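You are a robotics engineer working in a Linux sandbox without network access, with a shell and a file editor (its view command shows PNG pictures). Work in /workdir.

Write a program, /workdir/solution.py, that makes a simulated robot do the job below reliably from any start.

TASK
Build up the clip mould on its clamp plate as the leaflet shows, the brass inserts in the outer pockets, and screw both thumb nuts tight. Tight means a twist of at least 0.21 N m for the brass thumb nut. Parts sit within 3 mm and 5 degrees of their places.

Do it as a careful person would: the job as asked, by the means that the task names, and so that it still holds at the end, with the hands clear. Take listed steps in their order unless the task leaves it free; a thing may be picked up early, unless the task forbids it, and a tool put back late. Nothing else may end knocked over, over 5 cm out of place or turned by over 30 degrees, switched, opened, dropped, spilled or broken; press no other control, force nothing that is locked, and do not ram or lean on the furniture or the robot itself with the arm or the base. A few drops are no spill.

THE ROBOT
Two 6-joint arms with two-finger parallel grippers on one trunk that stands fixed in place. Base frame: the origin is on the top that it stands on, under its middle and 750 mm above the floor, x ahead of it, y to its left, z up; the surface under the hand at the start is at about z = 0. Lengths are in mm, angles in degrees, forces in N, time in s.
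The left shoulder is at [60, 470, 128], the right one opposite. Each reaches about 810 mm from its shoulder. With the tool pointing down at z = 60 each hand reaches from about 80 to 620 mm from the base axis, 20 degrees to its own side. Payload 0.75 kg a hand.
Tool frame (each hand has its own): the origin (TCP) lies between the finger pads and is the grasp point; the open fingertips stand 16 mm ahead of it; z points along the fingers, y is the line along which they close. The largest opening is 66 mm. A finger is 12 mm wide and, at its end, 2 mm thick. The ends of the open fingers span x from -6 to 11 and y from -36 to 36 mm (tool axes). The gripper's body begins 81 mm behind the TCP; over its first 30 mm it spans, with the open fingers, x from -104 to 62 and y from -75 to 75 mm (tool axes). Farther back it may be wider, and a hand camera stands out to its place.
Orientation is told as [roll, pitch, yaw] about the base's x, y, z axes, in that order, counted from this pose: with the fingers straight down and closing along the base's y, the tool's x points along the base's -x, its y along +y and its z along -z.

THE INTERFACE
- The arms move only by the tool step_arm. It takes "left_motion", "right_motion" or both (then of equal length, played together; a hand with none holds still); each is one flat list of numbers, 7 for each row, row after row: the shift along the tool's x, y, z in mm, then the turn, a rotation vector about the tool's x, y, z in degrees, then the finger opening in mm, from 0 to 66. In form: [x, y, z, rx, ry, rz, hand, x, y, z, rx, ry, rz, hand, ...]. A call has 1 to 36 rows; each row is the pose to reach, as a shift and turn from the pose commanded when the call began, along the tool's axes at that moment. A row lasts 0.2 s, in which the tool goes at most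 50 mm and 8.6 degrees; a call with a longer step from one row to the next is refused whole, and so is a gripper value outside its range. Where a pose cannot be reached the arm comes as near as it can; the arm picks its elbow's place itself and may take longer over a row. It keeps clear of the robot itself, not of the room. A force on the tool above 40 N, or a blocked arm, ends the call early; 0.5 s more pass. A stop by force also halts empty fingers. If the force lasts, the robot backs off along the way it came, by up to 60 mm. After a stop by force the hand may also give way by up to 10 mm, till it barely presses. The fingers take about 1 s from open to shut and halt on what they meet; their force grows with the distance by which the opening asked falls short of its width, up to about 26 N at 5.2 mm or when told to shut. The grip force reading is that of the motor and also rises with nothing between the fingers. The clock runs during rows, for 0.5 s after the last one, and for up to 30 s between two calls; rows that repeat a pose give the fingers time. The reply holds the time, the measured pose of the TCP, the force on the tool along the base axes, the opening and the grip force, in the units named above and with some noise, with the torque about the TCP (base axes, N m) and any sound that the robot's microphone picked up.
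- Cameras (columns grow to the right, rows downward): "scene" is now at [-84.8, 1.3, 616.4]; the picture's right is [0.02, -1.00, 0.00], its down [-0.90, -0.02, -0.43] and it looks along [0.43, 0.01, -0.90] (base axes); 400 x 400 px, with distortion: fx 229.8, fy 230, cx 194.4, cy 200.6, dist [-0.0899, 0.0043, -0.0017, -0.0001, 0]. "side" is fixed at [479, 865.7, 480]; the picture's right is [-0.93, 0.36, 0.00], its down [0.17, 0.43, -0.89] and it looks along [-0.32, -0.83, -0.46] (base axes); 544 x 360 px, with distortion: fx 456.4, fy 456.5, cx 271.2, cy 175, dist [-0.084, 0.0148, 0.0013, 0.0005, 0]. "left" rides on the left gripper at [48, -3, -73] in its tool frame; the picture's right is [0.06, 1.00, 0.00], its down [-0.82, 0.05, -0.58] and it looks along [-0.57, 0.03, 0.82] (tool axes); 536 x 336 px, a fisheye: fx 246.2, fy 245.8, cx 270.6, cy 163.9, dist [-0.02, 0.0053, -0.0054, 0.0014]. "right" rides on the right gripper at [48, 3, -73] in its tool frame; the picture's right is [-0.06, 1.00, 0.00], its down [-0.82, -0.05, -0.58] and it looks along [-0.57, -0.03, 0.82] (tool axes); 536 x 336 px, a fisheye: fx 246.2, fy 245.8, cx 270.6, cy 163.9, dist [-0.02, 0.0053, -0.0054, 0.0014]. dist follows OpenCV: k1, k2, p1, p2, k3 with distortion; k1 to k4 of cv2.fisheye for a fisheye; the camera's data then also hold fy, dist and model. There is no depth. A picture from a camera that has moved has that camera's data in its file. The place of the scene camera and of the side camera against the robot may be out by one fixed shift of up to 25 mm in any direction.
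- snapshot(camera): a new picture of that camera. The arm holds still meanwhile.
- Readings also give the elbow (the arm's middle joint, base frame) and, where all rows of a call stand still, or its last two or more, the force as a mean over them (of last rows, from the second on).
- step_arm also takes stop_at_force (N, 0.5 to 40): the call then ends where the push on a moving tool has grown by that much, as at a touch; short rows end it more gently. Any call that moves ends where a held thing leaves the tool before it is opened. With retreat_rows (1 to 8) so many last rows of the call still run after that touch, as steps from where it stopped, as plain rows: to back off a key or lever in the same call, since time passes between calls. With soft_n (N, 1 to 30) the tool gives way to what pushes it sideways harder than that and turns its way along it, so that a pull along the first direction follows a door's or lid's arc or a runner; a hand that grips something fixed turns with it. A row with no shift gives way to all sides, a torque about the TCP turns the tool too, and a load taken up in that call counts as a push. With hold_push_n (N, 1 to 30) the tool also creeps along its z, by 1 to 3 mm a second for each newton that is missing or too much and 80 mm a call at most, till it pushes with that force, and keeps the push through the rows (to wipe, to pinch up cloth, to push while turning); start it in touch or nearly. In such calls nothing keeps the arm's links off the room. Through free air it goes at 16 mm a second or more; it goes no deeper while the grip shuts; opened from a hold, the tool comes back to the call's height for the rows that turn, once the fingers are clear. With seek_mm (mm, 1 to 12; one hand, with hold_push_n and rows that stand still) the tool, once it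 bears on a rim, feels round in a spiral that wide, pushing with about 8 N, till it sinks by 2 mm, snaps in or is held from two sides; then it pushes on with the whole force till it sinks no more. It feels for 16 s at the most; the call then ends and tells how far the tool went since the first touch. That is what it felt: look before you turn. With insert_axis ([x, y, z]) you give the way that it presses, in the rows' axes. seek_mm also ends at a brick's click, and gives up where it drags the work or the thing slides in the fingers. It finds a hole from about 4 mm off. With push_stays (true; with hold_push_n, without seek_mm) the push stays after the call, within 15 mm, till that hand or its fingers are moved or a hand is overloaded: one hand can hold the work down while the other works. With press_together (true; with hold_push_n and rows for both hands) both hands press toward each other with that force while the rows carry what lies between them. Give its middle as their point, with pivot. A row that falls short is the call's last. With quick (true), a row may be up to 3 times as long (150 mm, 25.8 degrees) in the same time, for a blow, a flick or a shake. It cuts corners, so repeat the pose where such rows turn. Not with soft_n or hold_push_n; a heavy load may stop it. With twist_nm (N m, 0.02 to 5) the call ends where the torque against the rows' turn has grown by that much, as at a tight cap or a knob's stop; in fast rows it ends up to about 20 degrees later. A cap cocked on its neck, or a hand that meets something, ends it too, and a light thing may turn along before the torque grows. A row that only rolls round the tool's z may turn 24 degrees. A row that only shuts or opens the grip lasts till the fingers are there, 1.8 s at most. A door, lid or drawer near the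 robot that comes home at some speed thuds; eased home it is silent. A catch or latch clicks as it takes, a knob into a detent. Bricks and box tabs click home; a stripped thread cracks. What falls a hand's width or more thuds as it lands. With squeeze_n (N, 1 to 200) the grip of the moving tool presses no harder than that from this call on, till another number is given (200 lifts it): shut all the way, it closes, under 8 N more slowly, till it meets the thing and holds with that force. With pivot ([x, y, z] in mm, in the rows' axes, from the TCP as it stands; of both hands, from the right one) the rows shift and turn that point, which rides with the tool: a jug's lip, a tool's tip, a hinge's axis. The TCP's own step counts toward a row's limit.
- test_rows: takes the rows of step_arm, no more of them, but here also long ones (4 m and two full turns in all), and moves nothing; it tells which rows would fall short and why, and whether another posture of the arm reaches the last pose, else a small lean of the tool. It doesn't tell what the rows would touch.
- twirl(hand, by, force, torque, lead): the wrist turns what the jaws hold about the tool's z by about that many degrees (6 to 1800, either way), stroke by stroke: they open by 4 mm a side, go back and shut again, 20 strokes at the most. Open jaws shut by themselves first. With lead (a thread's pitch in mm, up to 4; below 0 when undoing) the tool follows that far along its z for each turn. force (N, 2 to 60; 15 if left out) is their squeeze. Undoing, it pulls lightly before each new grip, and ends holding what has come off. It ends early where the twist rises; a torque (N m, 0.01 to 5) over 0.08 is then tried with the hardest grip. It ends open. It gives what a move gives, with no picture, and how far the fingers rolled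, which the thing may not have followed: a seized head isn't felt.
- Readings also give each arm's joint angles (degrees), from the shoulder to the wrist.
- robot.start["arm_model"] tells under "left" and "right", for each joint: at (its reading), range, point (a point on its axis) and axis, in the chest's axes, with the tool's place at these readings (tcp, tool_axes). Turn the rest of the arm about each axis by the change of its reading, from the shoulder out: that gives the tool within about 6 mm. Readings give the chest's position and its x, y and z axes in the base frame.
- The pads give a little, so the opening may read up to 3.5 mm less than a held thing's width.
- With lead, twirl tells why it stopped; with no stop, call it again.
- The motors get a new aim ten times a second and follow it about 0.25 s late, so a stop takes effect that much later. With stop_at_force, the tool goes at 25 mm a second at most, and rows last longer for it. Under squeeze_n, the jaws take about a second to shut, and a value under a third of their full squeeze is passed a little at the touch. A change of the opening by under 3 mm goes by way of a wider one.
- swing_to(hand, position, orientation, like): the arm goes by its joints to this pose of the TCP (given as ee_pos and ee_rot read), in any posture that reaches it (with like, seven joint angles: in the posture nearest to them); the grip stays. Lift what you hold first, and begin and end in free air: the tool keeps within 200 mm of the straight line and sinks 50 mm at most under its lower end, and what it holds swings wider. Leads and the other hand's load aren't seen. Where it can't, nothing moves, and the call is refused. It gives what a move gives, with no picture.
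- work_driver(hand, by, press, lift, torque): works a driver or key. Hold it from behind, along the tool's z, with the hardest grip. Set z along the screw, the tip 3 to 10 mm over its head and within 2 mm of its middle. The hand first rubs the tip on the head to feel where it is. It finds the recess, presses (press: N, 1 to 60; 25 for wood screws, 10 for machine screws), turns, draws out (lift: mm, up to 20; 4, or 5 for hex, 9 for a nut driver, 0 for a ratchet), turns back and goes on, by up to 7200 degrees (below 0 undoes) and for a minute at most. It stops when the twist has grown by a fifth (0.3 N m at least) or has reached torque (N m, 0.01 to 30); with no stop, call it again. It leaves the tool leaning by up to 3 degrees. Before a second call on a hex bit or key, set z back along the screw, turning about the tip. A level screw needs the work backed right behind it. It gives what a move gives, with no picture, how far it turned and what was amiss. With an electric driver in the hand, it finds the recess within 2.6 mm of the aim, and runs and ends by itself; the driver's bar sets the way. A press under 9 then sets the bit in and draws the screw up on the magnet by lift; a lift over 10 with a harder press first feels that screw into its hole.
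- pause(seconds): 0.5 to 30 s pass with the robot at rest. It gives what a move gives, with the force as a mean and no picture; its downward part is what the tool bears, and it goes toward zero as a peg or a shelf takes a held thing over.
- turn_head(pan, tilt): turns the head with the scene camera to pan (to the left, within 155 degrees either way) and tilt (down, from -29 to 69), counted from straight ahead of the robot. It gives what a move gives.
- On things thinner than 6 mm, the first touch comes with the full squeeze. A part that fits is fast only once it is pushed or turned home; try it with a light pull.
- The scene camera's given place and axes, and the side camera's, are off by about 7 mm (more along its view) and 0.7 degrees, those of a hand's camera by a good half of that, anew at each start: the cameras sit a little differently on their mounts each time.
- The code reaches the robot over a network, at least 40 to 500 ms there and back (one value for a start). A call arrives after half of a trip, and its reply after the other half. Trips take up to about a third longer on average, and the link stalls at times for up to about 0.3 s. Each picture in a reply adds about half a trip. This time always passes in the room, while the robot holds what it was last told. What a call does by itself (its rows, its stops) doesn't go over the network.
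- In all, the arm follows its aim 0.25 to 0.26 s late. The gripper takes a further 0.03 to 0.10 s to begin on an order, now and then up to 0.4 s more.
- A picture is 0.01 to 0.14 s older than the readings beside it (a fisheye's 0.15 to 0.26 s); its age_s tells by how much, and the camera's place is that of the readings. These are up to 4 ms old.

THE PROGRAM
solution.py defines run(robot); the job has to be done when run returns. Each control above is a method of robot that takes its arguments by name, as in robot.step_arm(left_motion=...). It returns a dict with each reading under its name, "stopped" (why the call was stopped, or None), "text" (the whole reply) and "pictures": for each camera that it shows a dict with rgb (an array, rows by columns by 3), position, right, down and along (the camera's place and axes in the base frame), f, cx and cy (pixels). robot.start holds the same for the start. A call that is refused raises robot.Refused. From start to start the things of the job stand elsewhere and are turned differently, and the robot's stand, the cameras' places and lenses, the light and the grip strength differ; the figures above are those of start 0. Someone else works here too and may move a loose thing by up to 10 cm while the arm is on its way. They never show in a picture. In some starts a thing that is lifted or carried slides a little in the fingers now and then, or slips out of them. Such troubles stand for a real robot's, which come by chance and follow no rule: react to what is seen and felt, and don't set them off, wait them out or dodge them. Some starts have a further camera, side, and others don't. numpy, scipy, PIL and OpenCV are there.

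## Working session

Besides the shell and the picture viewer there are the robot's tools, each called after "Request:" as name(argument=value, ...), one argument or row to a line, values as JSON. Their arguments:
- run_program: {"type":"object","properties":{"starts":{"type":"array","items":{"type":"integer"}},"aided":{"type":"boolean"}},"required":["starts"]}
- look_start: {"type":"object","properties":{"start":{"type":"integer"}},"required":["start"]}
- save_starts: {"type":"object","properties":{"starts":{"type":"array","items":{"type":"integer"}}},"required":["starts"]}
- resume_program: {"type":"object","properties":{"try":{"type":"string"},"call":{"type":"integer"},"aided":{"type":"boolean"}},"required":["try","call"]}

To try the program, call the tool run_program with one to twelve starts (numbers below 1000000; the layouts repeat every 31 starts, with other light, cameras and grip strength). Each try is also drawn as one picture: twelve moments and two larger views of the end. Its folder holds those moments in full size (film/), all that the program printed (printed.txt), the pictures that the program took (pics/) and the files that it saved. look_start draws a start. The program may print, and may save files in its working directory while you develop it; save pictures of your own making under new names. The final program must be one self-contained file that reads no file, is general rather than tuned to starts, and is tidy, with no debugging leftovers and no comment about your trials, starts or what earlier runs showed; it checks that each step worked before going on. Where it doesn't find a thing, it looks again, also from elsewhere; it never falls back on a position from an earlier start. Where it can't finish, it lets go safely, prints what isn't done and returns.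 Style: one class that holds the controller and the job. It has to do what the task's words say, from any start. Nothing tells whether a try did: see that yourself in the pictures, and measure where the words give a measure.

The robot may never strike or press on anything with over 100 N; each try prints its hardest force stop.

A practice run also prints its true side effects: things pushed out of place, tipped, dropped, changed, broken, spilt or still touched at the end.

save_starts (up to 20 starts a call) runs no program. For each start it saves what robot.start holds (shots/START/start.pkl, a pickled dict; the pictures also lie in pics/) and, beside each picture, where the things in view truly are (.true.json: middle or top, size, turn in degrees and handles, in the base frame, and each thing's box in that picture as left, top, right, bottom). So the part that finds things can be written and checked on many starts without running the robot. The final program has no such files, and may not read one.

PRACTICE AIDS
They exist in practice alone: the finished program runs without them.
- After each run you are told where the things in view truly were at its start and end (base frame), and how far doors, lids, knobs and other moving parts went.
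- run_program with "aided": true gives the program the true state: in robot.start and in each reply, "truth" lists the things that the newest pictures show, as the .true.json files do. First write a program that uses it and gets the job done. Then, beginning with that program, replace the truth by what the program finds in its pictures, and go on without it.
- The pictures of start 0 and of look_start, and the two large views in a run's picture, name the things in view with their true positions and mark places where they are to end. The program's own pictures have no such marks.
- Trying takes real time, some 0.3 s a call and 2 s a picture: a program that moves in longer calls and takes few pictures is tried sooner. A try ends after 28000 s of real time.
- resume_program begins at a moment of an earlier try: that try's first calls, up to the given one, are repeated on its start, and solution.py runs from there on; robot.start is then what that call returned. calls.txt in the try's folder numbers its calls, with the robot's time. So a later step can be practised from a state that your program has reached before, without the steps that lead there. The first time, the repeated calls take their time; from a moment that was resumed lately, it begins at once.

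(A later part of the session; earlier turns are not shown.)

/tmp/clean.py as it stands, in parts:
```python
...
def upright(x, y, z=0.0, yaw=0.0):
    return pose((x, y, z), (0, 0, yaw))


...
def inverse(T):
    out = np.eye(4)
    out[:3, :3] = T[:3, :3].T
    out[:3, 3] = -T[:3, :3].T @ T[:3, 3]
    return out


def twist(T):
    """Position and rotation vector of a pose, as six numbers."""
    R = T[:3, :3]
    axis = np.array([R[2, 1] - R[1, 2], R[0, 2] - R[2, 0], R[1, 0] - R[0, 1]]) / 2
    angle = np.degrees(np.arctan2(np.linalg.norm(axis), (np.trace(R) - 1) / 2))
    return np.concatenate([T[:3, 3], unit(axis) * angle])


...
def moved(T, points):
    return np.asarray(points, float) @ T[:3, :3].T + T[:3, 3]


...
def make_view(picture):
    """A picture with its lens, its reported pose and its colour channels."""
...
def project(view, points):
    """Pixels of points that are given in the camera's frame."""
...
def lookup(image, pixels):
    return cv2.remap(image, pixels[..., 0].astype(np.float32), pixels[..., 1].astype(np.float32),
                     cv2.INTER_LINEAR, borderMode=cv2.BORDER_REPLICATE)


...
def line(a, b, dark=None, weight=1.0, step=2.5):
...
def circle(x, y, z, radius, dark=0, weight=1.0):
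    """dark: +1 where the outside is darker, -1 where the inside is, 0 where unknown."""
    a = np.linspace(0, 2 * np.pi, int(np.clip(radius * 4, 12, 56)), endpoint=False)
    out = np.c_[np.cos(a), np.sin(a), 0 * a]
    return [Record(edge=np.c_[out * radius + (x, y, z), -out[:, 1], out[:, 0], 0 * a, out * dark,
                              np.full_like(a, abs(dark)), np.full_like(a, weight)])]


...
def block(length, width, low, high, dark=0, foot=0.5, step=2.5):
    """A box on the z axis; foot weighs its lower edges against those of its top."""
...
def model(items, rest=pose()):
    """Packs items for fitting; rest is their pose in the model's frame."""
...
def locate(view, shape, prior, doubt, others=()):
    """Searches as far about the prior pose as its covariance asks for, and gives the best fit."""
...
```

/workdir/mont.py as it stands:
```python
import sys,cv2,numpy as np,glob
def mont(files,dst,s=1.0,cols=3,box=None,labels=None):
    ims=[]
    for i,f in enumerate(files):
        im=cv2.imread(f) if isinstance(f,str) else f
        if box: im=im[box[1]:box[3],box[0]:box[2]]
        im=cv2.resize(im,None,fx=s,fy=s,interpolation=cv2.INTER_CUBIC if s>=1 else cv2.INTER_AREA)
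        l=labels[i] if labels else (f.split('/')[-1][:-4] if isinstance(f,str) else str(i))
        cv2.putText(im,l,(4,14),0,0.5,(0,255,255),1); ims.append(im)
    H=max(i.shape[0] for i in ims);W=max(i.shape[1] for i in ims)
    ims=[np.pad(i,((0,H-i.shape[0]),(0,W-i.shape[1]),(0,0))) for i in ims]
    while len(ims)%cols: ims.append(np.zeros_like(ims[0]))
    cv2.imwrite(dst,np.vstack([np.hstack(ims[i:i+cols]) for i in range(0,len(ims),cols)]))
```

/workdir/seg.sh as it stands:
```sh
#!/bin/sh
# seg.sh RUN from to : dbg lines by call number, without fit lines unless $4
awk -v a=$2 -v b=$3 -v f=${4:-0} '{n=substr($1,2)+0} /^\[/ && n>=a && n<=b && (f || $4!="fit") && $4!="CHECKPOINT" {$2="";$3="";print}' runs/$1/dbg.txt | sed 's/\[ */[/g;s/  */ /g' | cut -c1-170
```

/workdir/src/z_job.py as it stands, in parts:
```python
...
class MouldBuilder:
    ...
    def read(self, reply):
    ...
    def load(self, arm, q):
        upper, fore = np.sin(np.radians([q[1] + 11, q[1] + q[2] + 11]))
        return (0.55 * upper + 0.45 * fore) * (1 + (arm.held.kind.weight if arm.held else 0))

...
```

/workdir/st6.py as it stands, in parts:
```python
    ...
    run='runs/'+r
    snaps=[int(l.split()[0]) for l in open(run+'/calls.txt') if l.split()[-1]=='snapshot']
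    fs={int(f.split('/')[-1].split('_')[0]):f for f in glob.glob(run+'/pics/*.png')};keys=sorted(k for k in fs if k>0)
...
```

View /workdir/v/a.png

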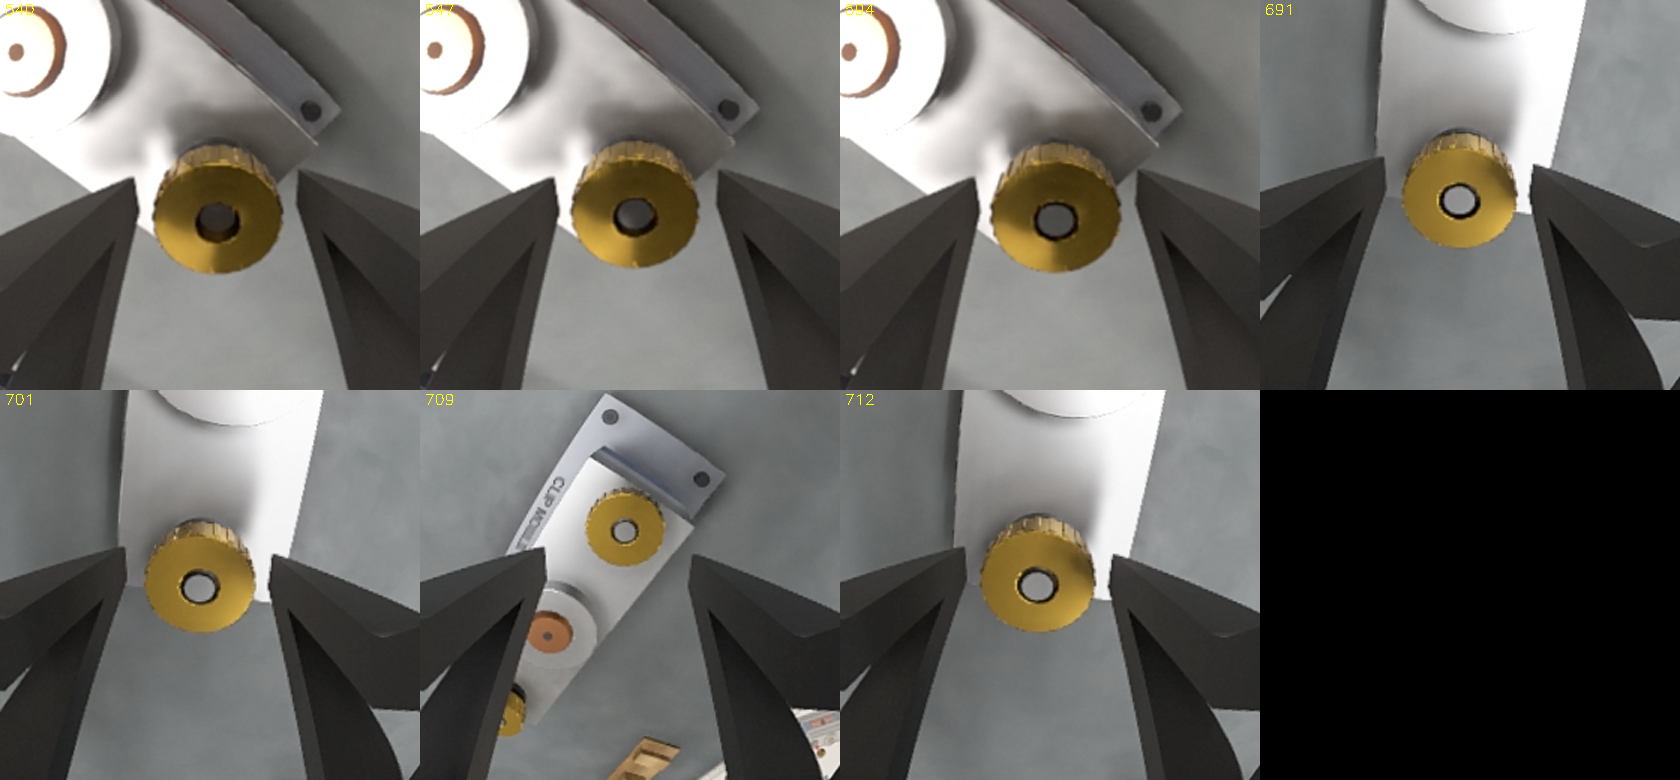

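```bash
cd /workdir && cat > st8.py <<'E'
import glob,re,sys,numpy as np
for d in sorted(glob.glob(f'runs/{sys.argv[1]}_*')):
    txt=open(d+'/dbg.txt').read()
    for seg in txt.split('===== screw')[1:]:
        o=d[9:]+' '
        for m in re.finditer(r'\] nut \[(.*?)\] (\S+)|\] stroke (\S+) (\S+)|\] twists \[(.*?)\]|(MISHAP)',seg,re.S):
            if m[1]: o+=f' {float(m[1].split()[2]):.1f}({m[2][2:]})'
            elif m[3]: o+=f'>{m[3]}'
            elif m[5]: v=np.array(m[5].split(),float);o+=f' T[{len(v)}:{v[-1]}]'
            else: o+=' MISHAP'
        print(o)
E
python st8.py 027; python st8.py 028
```

```text
start12  104.0(83)>0.06 102.5(92)>0.09 101.1(84)>0.04 99.7(86)>0.07 98.4(80)>0.09 97.3(86)>0.04 95.7(92) T[43:0.39]
start12  104.2(96)>0.07 102.7(93)>0.09 101.5(91)>0.05 100.5(93)>0.05 99.0(93)>0.06 97.4(91)>0.07 96.2(94) T[40:0.46]
start16  104.2(86)>0.03 102.8(91)>0.07 101.5(85)>0.03 99.7(84)>0.04 98.7(87)>0.08 97.5(89)>0.09 96.1(87) T[40:0.45]
start16  104.3(97)>0.03 102.9(95)>0.05 101.7(96)>0.04 100.4(96)>0.05 99.2(96)>0.07 98.0(97)>0.05 96.5(97) T[41:0.42]
start18  104.1(92)>0.05 103.0(91)>0.04 101.7(93)>0.06 100.4(91)>0.06 98.9(92)>0.04 97.8(93)>0.06 96.4(97) T[45:0.42]
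start18  104.4(90)>0.02 103.3(87)>0.03 102.1(87)>0.04 100.8(89)>0.03 99.2(93)>0.05 98.1(89)>0.09 96.5(89) T[42:0.41]
start19  104.3(90)>0.07 102.9(93)>0.06 101.4(92)>0.05 100.2(95)>0.05 98.8(92)>0.05 97.6(93)>0.03 96.2(92) T[42:0.29] 94.9(90) T[4:0.41]
start19  104.7(94)>0.04 103.4(92)>0.05 102.0(88)>0.06 100.6(93)>0.06 99.3(94)>0.06 98.0(90)>-0.01 96.7(93) T[43:0.47]
start20  103.8(91)>0.05 102.5(88)>0.03 101.0(90)>-0.02 99.6(88)>0.06 98.3(89)>0.03 96.9(92) T[38:0.09] 95.8(87) T[40:0.4]
start20  104.1(88)>0.05 102.9(95)>0.02 101.6(93)>0.05 100.2(94)>0.06 99.0(93)>0.05 97.8(93)>0.03 96.4(92) T[40:0.22] 95.2(93) T[5:0.45]
start21  104.7(88)>0.07 103.1(89)>0.07 101.9(89)>0.02 100.6(87)>0.07 99.3(88)>0.05 97.8(89)>0.04 96.9(87) T[42:0.42]
start21  104.0(92)>0.03 102.7(95)>0.02 101.5(84)>0.06 100.0(90)>0.03 98.8(84)>0.08 97.3(88)>0.05 96.1(90) T[38:0.46]
start22  103.7(86)>0.06 102.3(84)>0.07 101.0(94)>0.0 99.9(93)>0.06 98.4(83)>0.04 97.2(90)>0.06 96.1(92) T[36:0.41]
start22  104.5(88)>0.01 102.9(87)>0.01 101.7(88)>0.04 100.2(88)>0.01 99.0(89)>0.02 97.6(91)>0.0 96.4(95) T[42:0.37]
start23  104.1(85)>0.03 102.9(80)>0.04 101.3(89)>0.05 100.0(91)>0.07 98.4(94)>0.12 97.3(83)>0.07 95.9(88) T[39:0.39]
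start23  104.3(91)>0.06 103.0(91)>0.05 101.6(88)>0.05 100.3(84)>0.07 98.8(83)>0.06 97.7(85)>0.06 96.3(86) T[38:0.38]
start24  103.9(92)>0.02 102.6(86)>0.01 100.9(93)>0.09 99.8(91)>0.09 98.4(90)>0.07 97.4(88)>0.05 95.8(92) T[42:0.42]
start24  104.9(94)>0.0 103.4(95)>0.03 102.1(93)>0.06 101.0(90)>0.04 99.5(92)>0.07 98.4(94)>0.02 96.9(90) T[43:0.47]
start25  104.1(90)>0.06 102.5(92)>0.09 101.2(91)>0.07 99.8(94)>0.05 98.4(92)>0.08 97.0(95) T[38:0.05] 95.8(93) T[36:0.41]
start25  104.6(93)>0.06 103.4(93)>0.05 102.4(95)>0.03 100.7(95)>0.03 99.3(95)>0.07 98.3(96)>0.12 96.7(93) T[36:0.44]
start33  104.1(88)>0.07 102.6(82)>0.05 101.2(89)>0.03 100.0(83)>0.08 98.5(90)>0.04 97.1(88)>0.04 96.0(88) T[38:0.44]
start33  104.3(91)>0.04 103.3(92)>0.06 101.9(92)>0.03 100.7(88)>0.06 99.2(92)>0.08 98.1(93)>0.02 96.6(94) T[41:0.41]
start7  104.0(88)>0.03 102.6(82)>0.07 101.3(87)>0.02 100.1(88)>0.02 98.6(90)>0.07 97.4(87)>0.02 96.2(95) T[40:0.4]
start7  103.9(85)>0.05 102.7(90)>0.02 101.5(95)>0.02 100.0(96)>0.02 98.7(93)>0.06 97.3(89)>0.02 96.0(93) T[39:0.37]
start1  103.5(87)>0.05 102.2(89)>0.05 100.8(87)>0.04 99.8(88)>0.05 98.3(91)>0.06 97.0(86)>0.07 95.5(87) T[50:0.3]
start1  104.0(90)>0.04 102.5(92)>0.07 101.2(90)>0.05 100.2(93)>0.03 98.7(92)>0.06 97.4(92)>0.06 96.1(96) T[45:0.43]
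start14  103.7(84)>0.06 102.3(90)>0.04 101.0(91)>0.07 99.5(87)>0.05 98.3(90)>0.02 96.9(93) T[38:0.08] 95.8(89) T[39:0.41]
start14  104.3(91)>0.04 103.5(88)>0.07 102.1(89)>0.05 100.7(92)>0.11 99.6(95)>0.05 98.2(87)>0.05 96.8(89) T[40:0.19] 95.8(83) T[5:0.39]
start27  103.3(80)>0.05 101.8(83)>0.05 100.8(81)>0.04 99.6(91)>0.06 98.2(89)>0.07 96.9(86) T[38:0.06] 95.7(85) T[44:0.31]
start27  104.2(87)>0.01 103.0(92)>0.03 101.7(97)>0.03 100.4(89)>0.03 99.2(89)>0.1 98.1(93)>0.07 96.7(90) T[40:0.28] 95.3(88) T[5:0.38]
start29  104.4(88)>0.04 103.0(89)>0.04 101.5(88)>0.03 100.5(94)>0.03 99.1(88)>0.05 97.8(85)>0.05 96.3(92) T[39:0.45]
start29  104.2(97)>0.05 102.7(96)>0.11 101.6(96)>0.07 100.3(97)>0.03 98.9(97)>0.05 97.5(93)>0.05 96.2(96) T[43:0.43]
start30  103.6(86)>0.09 102.3(86)>0.08 101.0(86)>0.07 99.5(88)>0.07 98.3(89)>0.11 97.0(90)>0.08 95.5(85) T[42:0.43]
start30  104.9(86)>0.01 103.4(89)>0.07 102.2(86)>0.02 101.0(86)>0.02 99.5(93)>0.06 98.1(90)>0.04 96.8(91) T[39:0.44]
start5  103.8(88)>0.07 102.4(87)>0.06 101.2(86)>0.06 100.1(88)>0.08 98.5(90)>0.03 97.2(91)>0.0 95.9(88) T[40:0.44]
start5  104.2(92)>0.01 102.9(91)>0.03 101.8(89)>0.02 100.2(93)>0.05 99.2(90)>0.06 97.9(92)>0.02 96.4(92) T[42:0.42]
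```

```bash
cd /workdir && python - <<'E'
import pickle,numpy as np
np.set_printoptions(precision=1,suppress=True,linewidth=200)
c,_=pickle.load(open('runs/028_start14/log.pkl','rb'))
for i in (496,497,499,500,501):
    n,kw,r=c[i]
    if 'left_ee_pos' in r: print(i,n,r['left_ee_pos'],r['left_ee_rot'],r['left_joint angles'],r['left_elbow'],[ (k,v) for k,v in r.items() if 'reach' in k])
s=pickle.load(open('shots/0/start.pkl','rb')); print(s['arm_model']['left']['range'])
E
./seg.sh 028_start14 540 600 | head -30; cat off.py mock.py | head -120
```

```text
496 step_arm [330.4, 303.4, 161.4] [3.6, -42.7, -34.6] [33.3, -29.7, 0.0, 141.3, -6.2, 25.8, 4.6] [-21.2, 522.9, 418.0] []
497 step_arm [330.7, 309.9, 93.3] [-3.9, -42.9, -23.0] [32.0, -21.4, 0.0, 150.6, -15.6, 8.1, 22.0] [14.0, 499.0, 428.9] []
499 step_arm [333.6, 312.1, 81.5] [-4.0, -43.6, -22.0] [31.6, -18.9, 0.0, 152.1, -39.7, 4.1, 46.5] [25.3, 491.0, 431.1] [('left hand out of reach, approached as far as the arm can', "row 2 (row 2: the arm can't take that pose from this posture; short by 5.0 mm and 1.0 degrees)")]
500 step_arm [333.4, 312.0, 81.3] [-3.5, -43.6, -22.8] [31.7, -18.9, 0.0, 152.1, -41.1, 4.1, 47.5] [25.3, 491.0, 431.1] []
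501 step_arm [329.9, 308.4, 138.3] [-3.6, -42.4, -23.9] [32.2, -27.9, 0.0, 144.7, -5.6, 20.9, 11.3] [-14.1, 517.0, 421.1] []
[[-175.0, 175.0], [-104.0, 70.0], [0.0, 0.0], [2.0, 178.0], [-175.0, 175.0], [-105.0, 126.0], [-175.0, 175.0]]
[540 NOTE left hand out of reach, approached as far as the arm can row 2 (row 2: the arm can't take that pose from this posture; short by 5.0 mm and 1.0 degrees)
[540 MISHAP RuntimeError('left hand out of reach, approached as far as the arm can')
[542 held [-5.18 -0.01 29.99 -0.03 -45.12 0.06] seating 17.9 turn 210 best 4.7 left
[542 relay [12.11 340. 300. 330. ] 0
[544 in hand [-0. 0. 0.1 -0. -0. 0. ] 0.88 0.33 n 59 2
[545 NOTE left hand out of reach, approached as far as the arm can row 2 (row 2: the arm can't take that pose from this posture; short by 5.0 mm and 1.0 degrees)
[545 MISHAP RuntimeError('left hand out of reach, approached as far as the arm can')
[547 held [-5.24 -0.02 30.01 -0.03 -45.12 0.06] seating 17.9 turn 210 best 4.7 left
[547 relay [12.12 360. 300. 330. ] 0
[549 in hand [0. 0. -0.1 -0. -0. 0.1] 0.95 0.36 n 63 2
[551 set down [0.92 0.82 -0.31 0.21 -0.28 0.32]
[554 plan sprue bush left [361. 300.] cost 0.0 w 24.0 lean 0 turn 0 (0, 0, 78.5) q 0
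[556 plan sprue bush left [360. 301.] cost 0.0 w 24.0 lean 0 turn 0 (0, 0, 78.5) q 0
[564 gripping at [1.1 0.33 0.77 -0. 0.27 -0.12]
[565 opening 22.6 24.0
[567 in hand [1. 0. -0.4 0. 0.2 -0. ] 0.83 0.27 n 45 2
[567 held [2.95 -0.02 28.92 0.01 0.06 0.09] seating 5.5 turn 210 best 4.7 left
[569 in hand [-0. -0. -0. 0. 0.3 0. ] 0.89 0.37 n 49 2
[569 seen 0.971126082771896 [1.98 2.74 26.61 0.04 0.23 0.25]
[571 in hand [0.1 -0. -0.2 0.1 0.3 -0. ] 0.93 0.33 n 52 2
[571 seen 0.9793601651186791 [0.21 0.56 16.92 0.11 0.38 0.3 ]
[571 settled [0.21 0.56 16.92 0.11 0.38 0.3 ]
[572 at 11.5 [0.71 0.45 10.67 0.1 -0.09 -0.05]
[573 stirred 1.5 [0.44 0.88 5.54 0.23 0.59 -0.02]
[574 down [0.93 0.28 0.48 0.1 -0.1 -0.05]
[575 in hand [-0.2 0. 0.3 0. 0.1 -0. ] 0.93 0.24 n 39 1
[575 seen True [0.87 0.03 0.04 0.13 -0.02 -0.01]
[579 inspect sprue bush 0.64 37 [-0.22 -0.21 0.09 0.35 -0.26 -0. ]
[579 ===== locating ring
[579 plan locating ring left [157. 28.] cost 0.0 w 48.0 lean 0 turn 270 (0, 0, 90) q 0
"""offline helpers: load sources, checkpoints and views of a run"""
import sys,glob,json,pickle,os,time,zlib
os.environ.setdefault('OMP_NUM_THREADS','1')
exec(compile(''.join(open(f).read() for f in sorted(glob.glob('/workdir/src/[a-z]_*.py'))),'all','exec'),globals())
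np.set_printoptions(precision=2,suppress=True,linewidth=170,legacy='1.25')
def say(*a,**k): print(*a)
def checkpoint(*a,**k): pass
class _U(pickle.Unpickler):
    def persistent_load(s, p):
        k = (ORDER + [STAND])[p[0]]
        return k if p[1] < 0 else (k.stances + k.tumbles)[p[1]]
def cp(run,name):
    n,d,extra=_U(open(f'/workdir/runs/{run}/cp_{name}.pkl','rb')).load();b=MouldBuilder.__new__(MouldBuilder);b.__dict__.update(d);upgrade(b);return b
def view_at(run,call):
    from PIL import Image
    C,F=pickle.load(open(f'/workdir/runs/{run}/log.pkl','rb'))
    fs={int(f.split('/')[-1].split('_')[0]):f for f in glob.glob(f'/workdir/runs/{run}/pics/*.png')}
    snaps=[i+1 for i,c in enumerate(C) if c[0]=='snapshot'];keys=sorted(k for k in fs if k>0)[-len(snaps):]
    d=[v for v in pickle.load(open(f'/workdir/runs/{run}/views.pkl','rb')) if v['call']==call][-1]
    v=Record(**d);v.rgb=np.asarray(Image.open(fs[keys[snaps.index(call)]]).convert('RGB'),np.float32)
    v.clear=np.unpackbits(np.frombuffer(zlib.decompress(v.clear),np.uint8).reshape(v.shape[0],-1) if isinstance(v.clear,bytes) else v.clear,axis=1)[:,:v.rgb.shape[1]].copy();balance(v);v.fits=[f for f in F if f[0]==call]
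    return v
def snaps_of(run):
    C,F=pickle.load(open(f'/workdir/runs/{run}/log.pkl','rb'))
    return [i+1 for i,c in enumerate(C) if c[0]=='snapshot' and c[1]['camera']!='scene']

def upgrade(b):
    for m in [b.mould,b.body,getattr(b,'keep_out',b.body)]+[l[0] for l in b.leaflets]: m.posts=[tuple(p)+(0,)*(7-len(p)) for p in m.posts]
    for it in b.built:
        if hasattr(it,'post') and len(it.post)==5: it.post=(*it.post,it.weight,0)
"""offline control-flow and planning check with ideal motion and sight"""
import sys,glob,json,pickle,os,time,traceback
os.environ['OMP_NUM_THREADS']='1'
exec(compile(''.join(open(f).read() for f in sorted(glob.glob('/workdir/src/[a-z]_*.py'))),'all','exec'),globals())
cv2.setNumThreads(1);np.set_printoptions(precision=1,suppress=True,linewidth=170,legacy='1.25')
LOG=[]
def say(*a,only=True): only and LOG.append(' '.join(map(str,a)))
def checkpoint(*a,**k): pass
NAMES={'blue spacer block':SPACER,'yellow return spring':SPRING,'thick black washer':WASHER,'brass core insert':BRASS_INSERT,'black core insert':BLACK_INSERT,'red ejector plate':EJECTOR,'pocketed core plate':CORE,'cavity cover plate':COVER,'copper sprue bush':BUSH,'steel locating ring':RING,'brass thumb nut':NUT}
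class Rob:
    class Refused(Exception): pass
    def __init__(s,st): s.start=st
    def turn_head(s,**k): pass
    def snapshot(s,camera): return s.start
_locate=locate
def locate(view,shape,prior,doubt,others=()):
    if view.fisheye and getattr(view,'fake',0): return Record(T=prior,share=.9,count=99,rms=.3,cov=np.eye(6)*.01,stray=0)
    return _locate(view,shape,prior,doubt,others)
_verify=verify
def verify(view,*a,**k): return Record(face=1,shown=1) if getattr(view,'fake',0) else _verify(view,*a,**k)
class M(MouldBuilder):
    n=0;looks=0;least=99
    def band(s,arm,q): return np.zeros(6),np.zeros(6)
    def learn_friction(s,*a): pass
    def play_rows(s,arm,motion,**o):
        s.n+=1;arm.q=arm.aim.copy();arm.opening=max(arm.jaws,getattr(s,'w',0)-1.5)
        assert len(motion)<=36
        if (arm.q<arm.chain.limits[:,0]).any() or (arm.q>arm.chain.limits[:,1]).any(): say('LIMIT',arm.name,arm.q)
        s.reply={arm.name+'_ft_torque':[0,0,.4]}
    def look(s,arm): s.looks+=1;return Record(T=s.camera(arm),fisheye=True,fake=1)
    def take_in(s,*a): pass
    def plan(s,*a): p=MouldBuilder.plan(s,*a);s.w=p.grip.width;return p
    def screw_down(s,x): s.w=30;return MouldBuilder.screw_down(s,x)
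def one(s):
    LOG.clear();t0=time.time()
    st=pickle.load(open(f'/workdir/shots/{s}/start.pkl','rb'));b=M(Rob(st));out={}
    for f in glob.glob(f'/workdir/shots/{s}/pics/*.true.json'):
        for t in json.load(open(f))['things']: out[(t['name'],tuple(t['centre']))]=t
    for t in out.values():
        k=NAMES.get(t['name'])
        if k: b.things.append(Record(kind=k,stance=k.stances[1 if k is WASHER or t['tilt'] else 0],T=upright(*t['centre'][:2],0,t['yaw']),distance=400,misses=[]))
    w=[t.T[:2,3] for t in b.loose(WASHER)]
    if len(w)==2: b.things.append(Record(kind=STAND,stance=STAND.stances[0],T=upright(*np.mean(w,0),0,np.degrees(np.arctan2(*(w[0]-w[1])[::-1]))),distance=400,misses=[]))
    for k in ORDER:
        while len(b.loose(k))<len(k.seats): b.things.append(Record(kind=k,stance=k.stances[0],T=upright(230,-390+50*len(b.things)-850,0,0),distance=400,misses=[]))
    fm=b.find_mould
    def find_mould():
        fm();b.leaflets=[(LEAFLET.stances[0].shape,upright(b.state[54]+245,b.state[55]-25))]
    b.find_mould=find_mould
    try: b.work();r='ok' if not b.loose_nuts else 'FAILED'
    except Exception as e: r=traceback.format_exc()[-500:]
    open(f'/workdir/v/mock{s}.txt','w').write('\n'.join(LOG))
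    odd=[l for l in LOG if any(k in l for k in ('LIMIT','MISHAP')) or l.startswith('plan') and (float(l.split('cost ')[1].split()[0])>8.5 or 'lean 0' not in l)]
    return f"{s} {r} mould {b.state[MOULD][:2].round()} calls {b.n} looks {b.looks} relays {sum(l.startswith('relay') for l in LOG)} {time.time()-t0:.0f}s"+''.join('\n     '+l[:120] for l in list(dict.fromkeys(odd))[:5])
if __name__=='__main__':
    from multiprocessing import Pool
    with Pool(2) as p:
        for r in p.imap(one,[int(x) for x in sys.argv[1:]] or range(31)): print(r,flush=True)
```

```bash
cd /workdir && cp -r src old/src_029 && cat > t_cav.py <<'E'
from off import *
from PIL import Image
run='runs/029_start106'
snaps=[int(l.split()[0]) for l in open(run+'/calls.txt') if l.split()[-1]=='snapshot']
fs={int(f.split('/')[-1].split('_')[0]):f for f in glob.glob(run+'/pics/*.png')};keys=sorted(k for k in fs if k>0)
from mont import mont
outs=[]
for n in (311,313,315):
    f=fs[keys[snaps.index(n)]];p=json.load(open(f[:-3]+'json'));p['rgb']=np.asarray(Image.open(f).convert('RGB'))
    v=make_view(p)
    sh=model(block(160,56,0,22,1,foot=0.3,step=3)+circle(-66,0,22,6.15,-1)+circle(66,0,22,6.15,-1))
    best=max((locate(v,sh,inverse(v.T)@upright(355+dx,63+dy,0,-36),(9,9,6,2,2,3)) for dx in (-15,15) for dy in (-15,15)),key=lambda r:r.share*r.count)
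    print(n,best.share,twist(v.T@best.T))
    xy=np.stack(np.meshgrid(np.arange(-90,90,.2),np.arange(-35,35,.2)),-1)
    im=lookup(v.rgb,project(v,moved(best.T,np.dstack([xy,22+0*xy[...,0]])))).astype(np.uint8)[...,::-1].copy()
    for x in range(-80,81,10): cv2.line(im,(int((x+90)*5),0),(int((x+90)*5),12),(0,255,255))
    g=im.mean(2);print(' x',[(round(i*.2-90,1)) for i in np.argsort(-np.abs(np.gradient(g[110:140].mean(0))))[:40:3]]);print(' y',sorted(round(i*.2-35,1) for i in np.argsort(-np.abs(np.gradient(g[:,300:380].mean(1))))[:30:2]))
    outs.append(im)
mont(outs,'v/a.png',1,1)
E
python t_cav.py; python - <<'E'
import glob,pickle,numpy as np
q=[]
for d in glob.glob('/workdir/runs/027_*'):
    c,_=pickle.load(open(d+'/log.pkl','rb'))
    for n,kw,r in c:
        for a in ('left','right'):
            if a+'_motion' in kw: q.append((r[a+'_joint angles'][5],r[a+'_joint angles'][4]))
q=np.array(q);print(np.percentile(q[:,0],[0,.1,1,5,50,99,100]),np.percentile(abs(q[:,1]),[50,99,100]))
E
```

```text
311 0.9990973554318243 [339.4   46.08  -5.7   -2.33   0.77 -38.34]
 x [-80.2, -80.4, -79.4, 80.4, 80.8, 81.0, 79.6, 53.0, 79.4, 52.6, -53.0, -52.6, 53.8, -81.4]
 y [-29.4, -29.0, -28.8, -28.4, -27.8, -27.6, -27.4, -27.0, -26.8, -26.6, 27.0, 27.6, 28.0, 28.8, 29.2]
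313 1.0 [343.83  55.91  -0.3   -1.61   0.37 -36.98]
 x [52.8, -52.6, -53.0, 52.4, 80.2, 79.6, 79.2, 79.0, -52.4, 81.4, 78.8, 53.6, -51.0, -51.2]
 y [-28.8, -28.4, -28.2, -28.0, -27.6, -20.0, -19.8, -18.8, -18.4, -18.2, 19.4, 27.4, 27.8, 28.0, 28.4]
315 1.0 [346.91  59.59  -0.73  -2.78   0.59 -36.33]
 x [80.0, 80.4, 52.6, 52.4, 80.8, 52.2, 53.8, 45.4, 53.2, 46.0, 53.4, 40.8, 41.2, 40.4]
 y [-27.8, -20.2, -20.0, -19.6, -19.4, -19.2, -18.0, -15.2, 17.4, 19.0, 19.4, 19.6, 19.8, 28.2, 28.4]
[  4.4      5.0325  46.1     52.8     76.4    104.8    113.    ] [  1.2   5.8 148.9]
```

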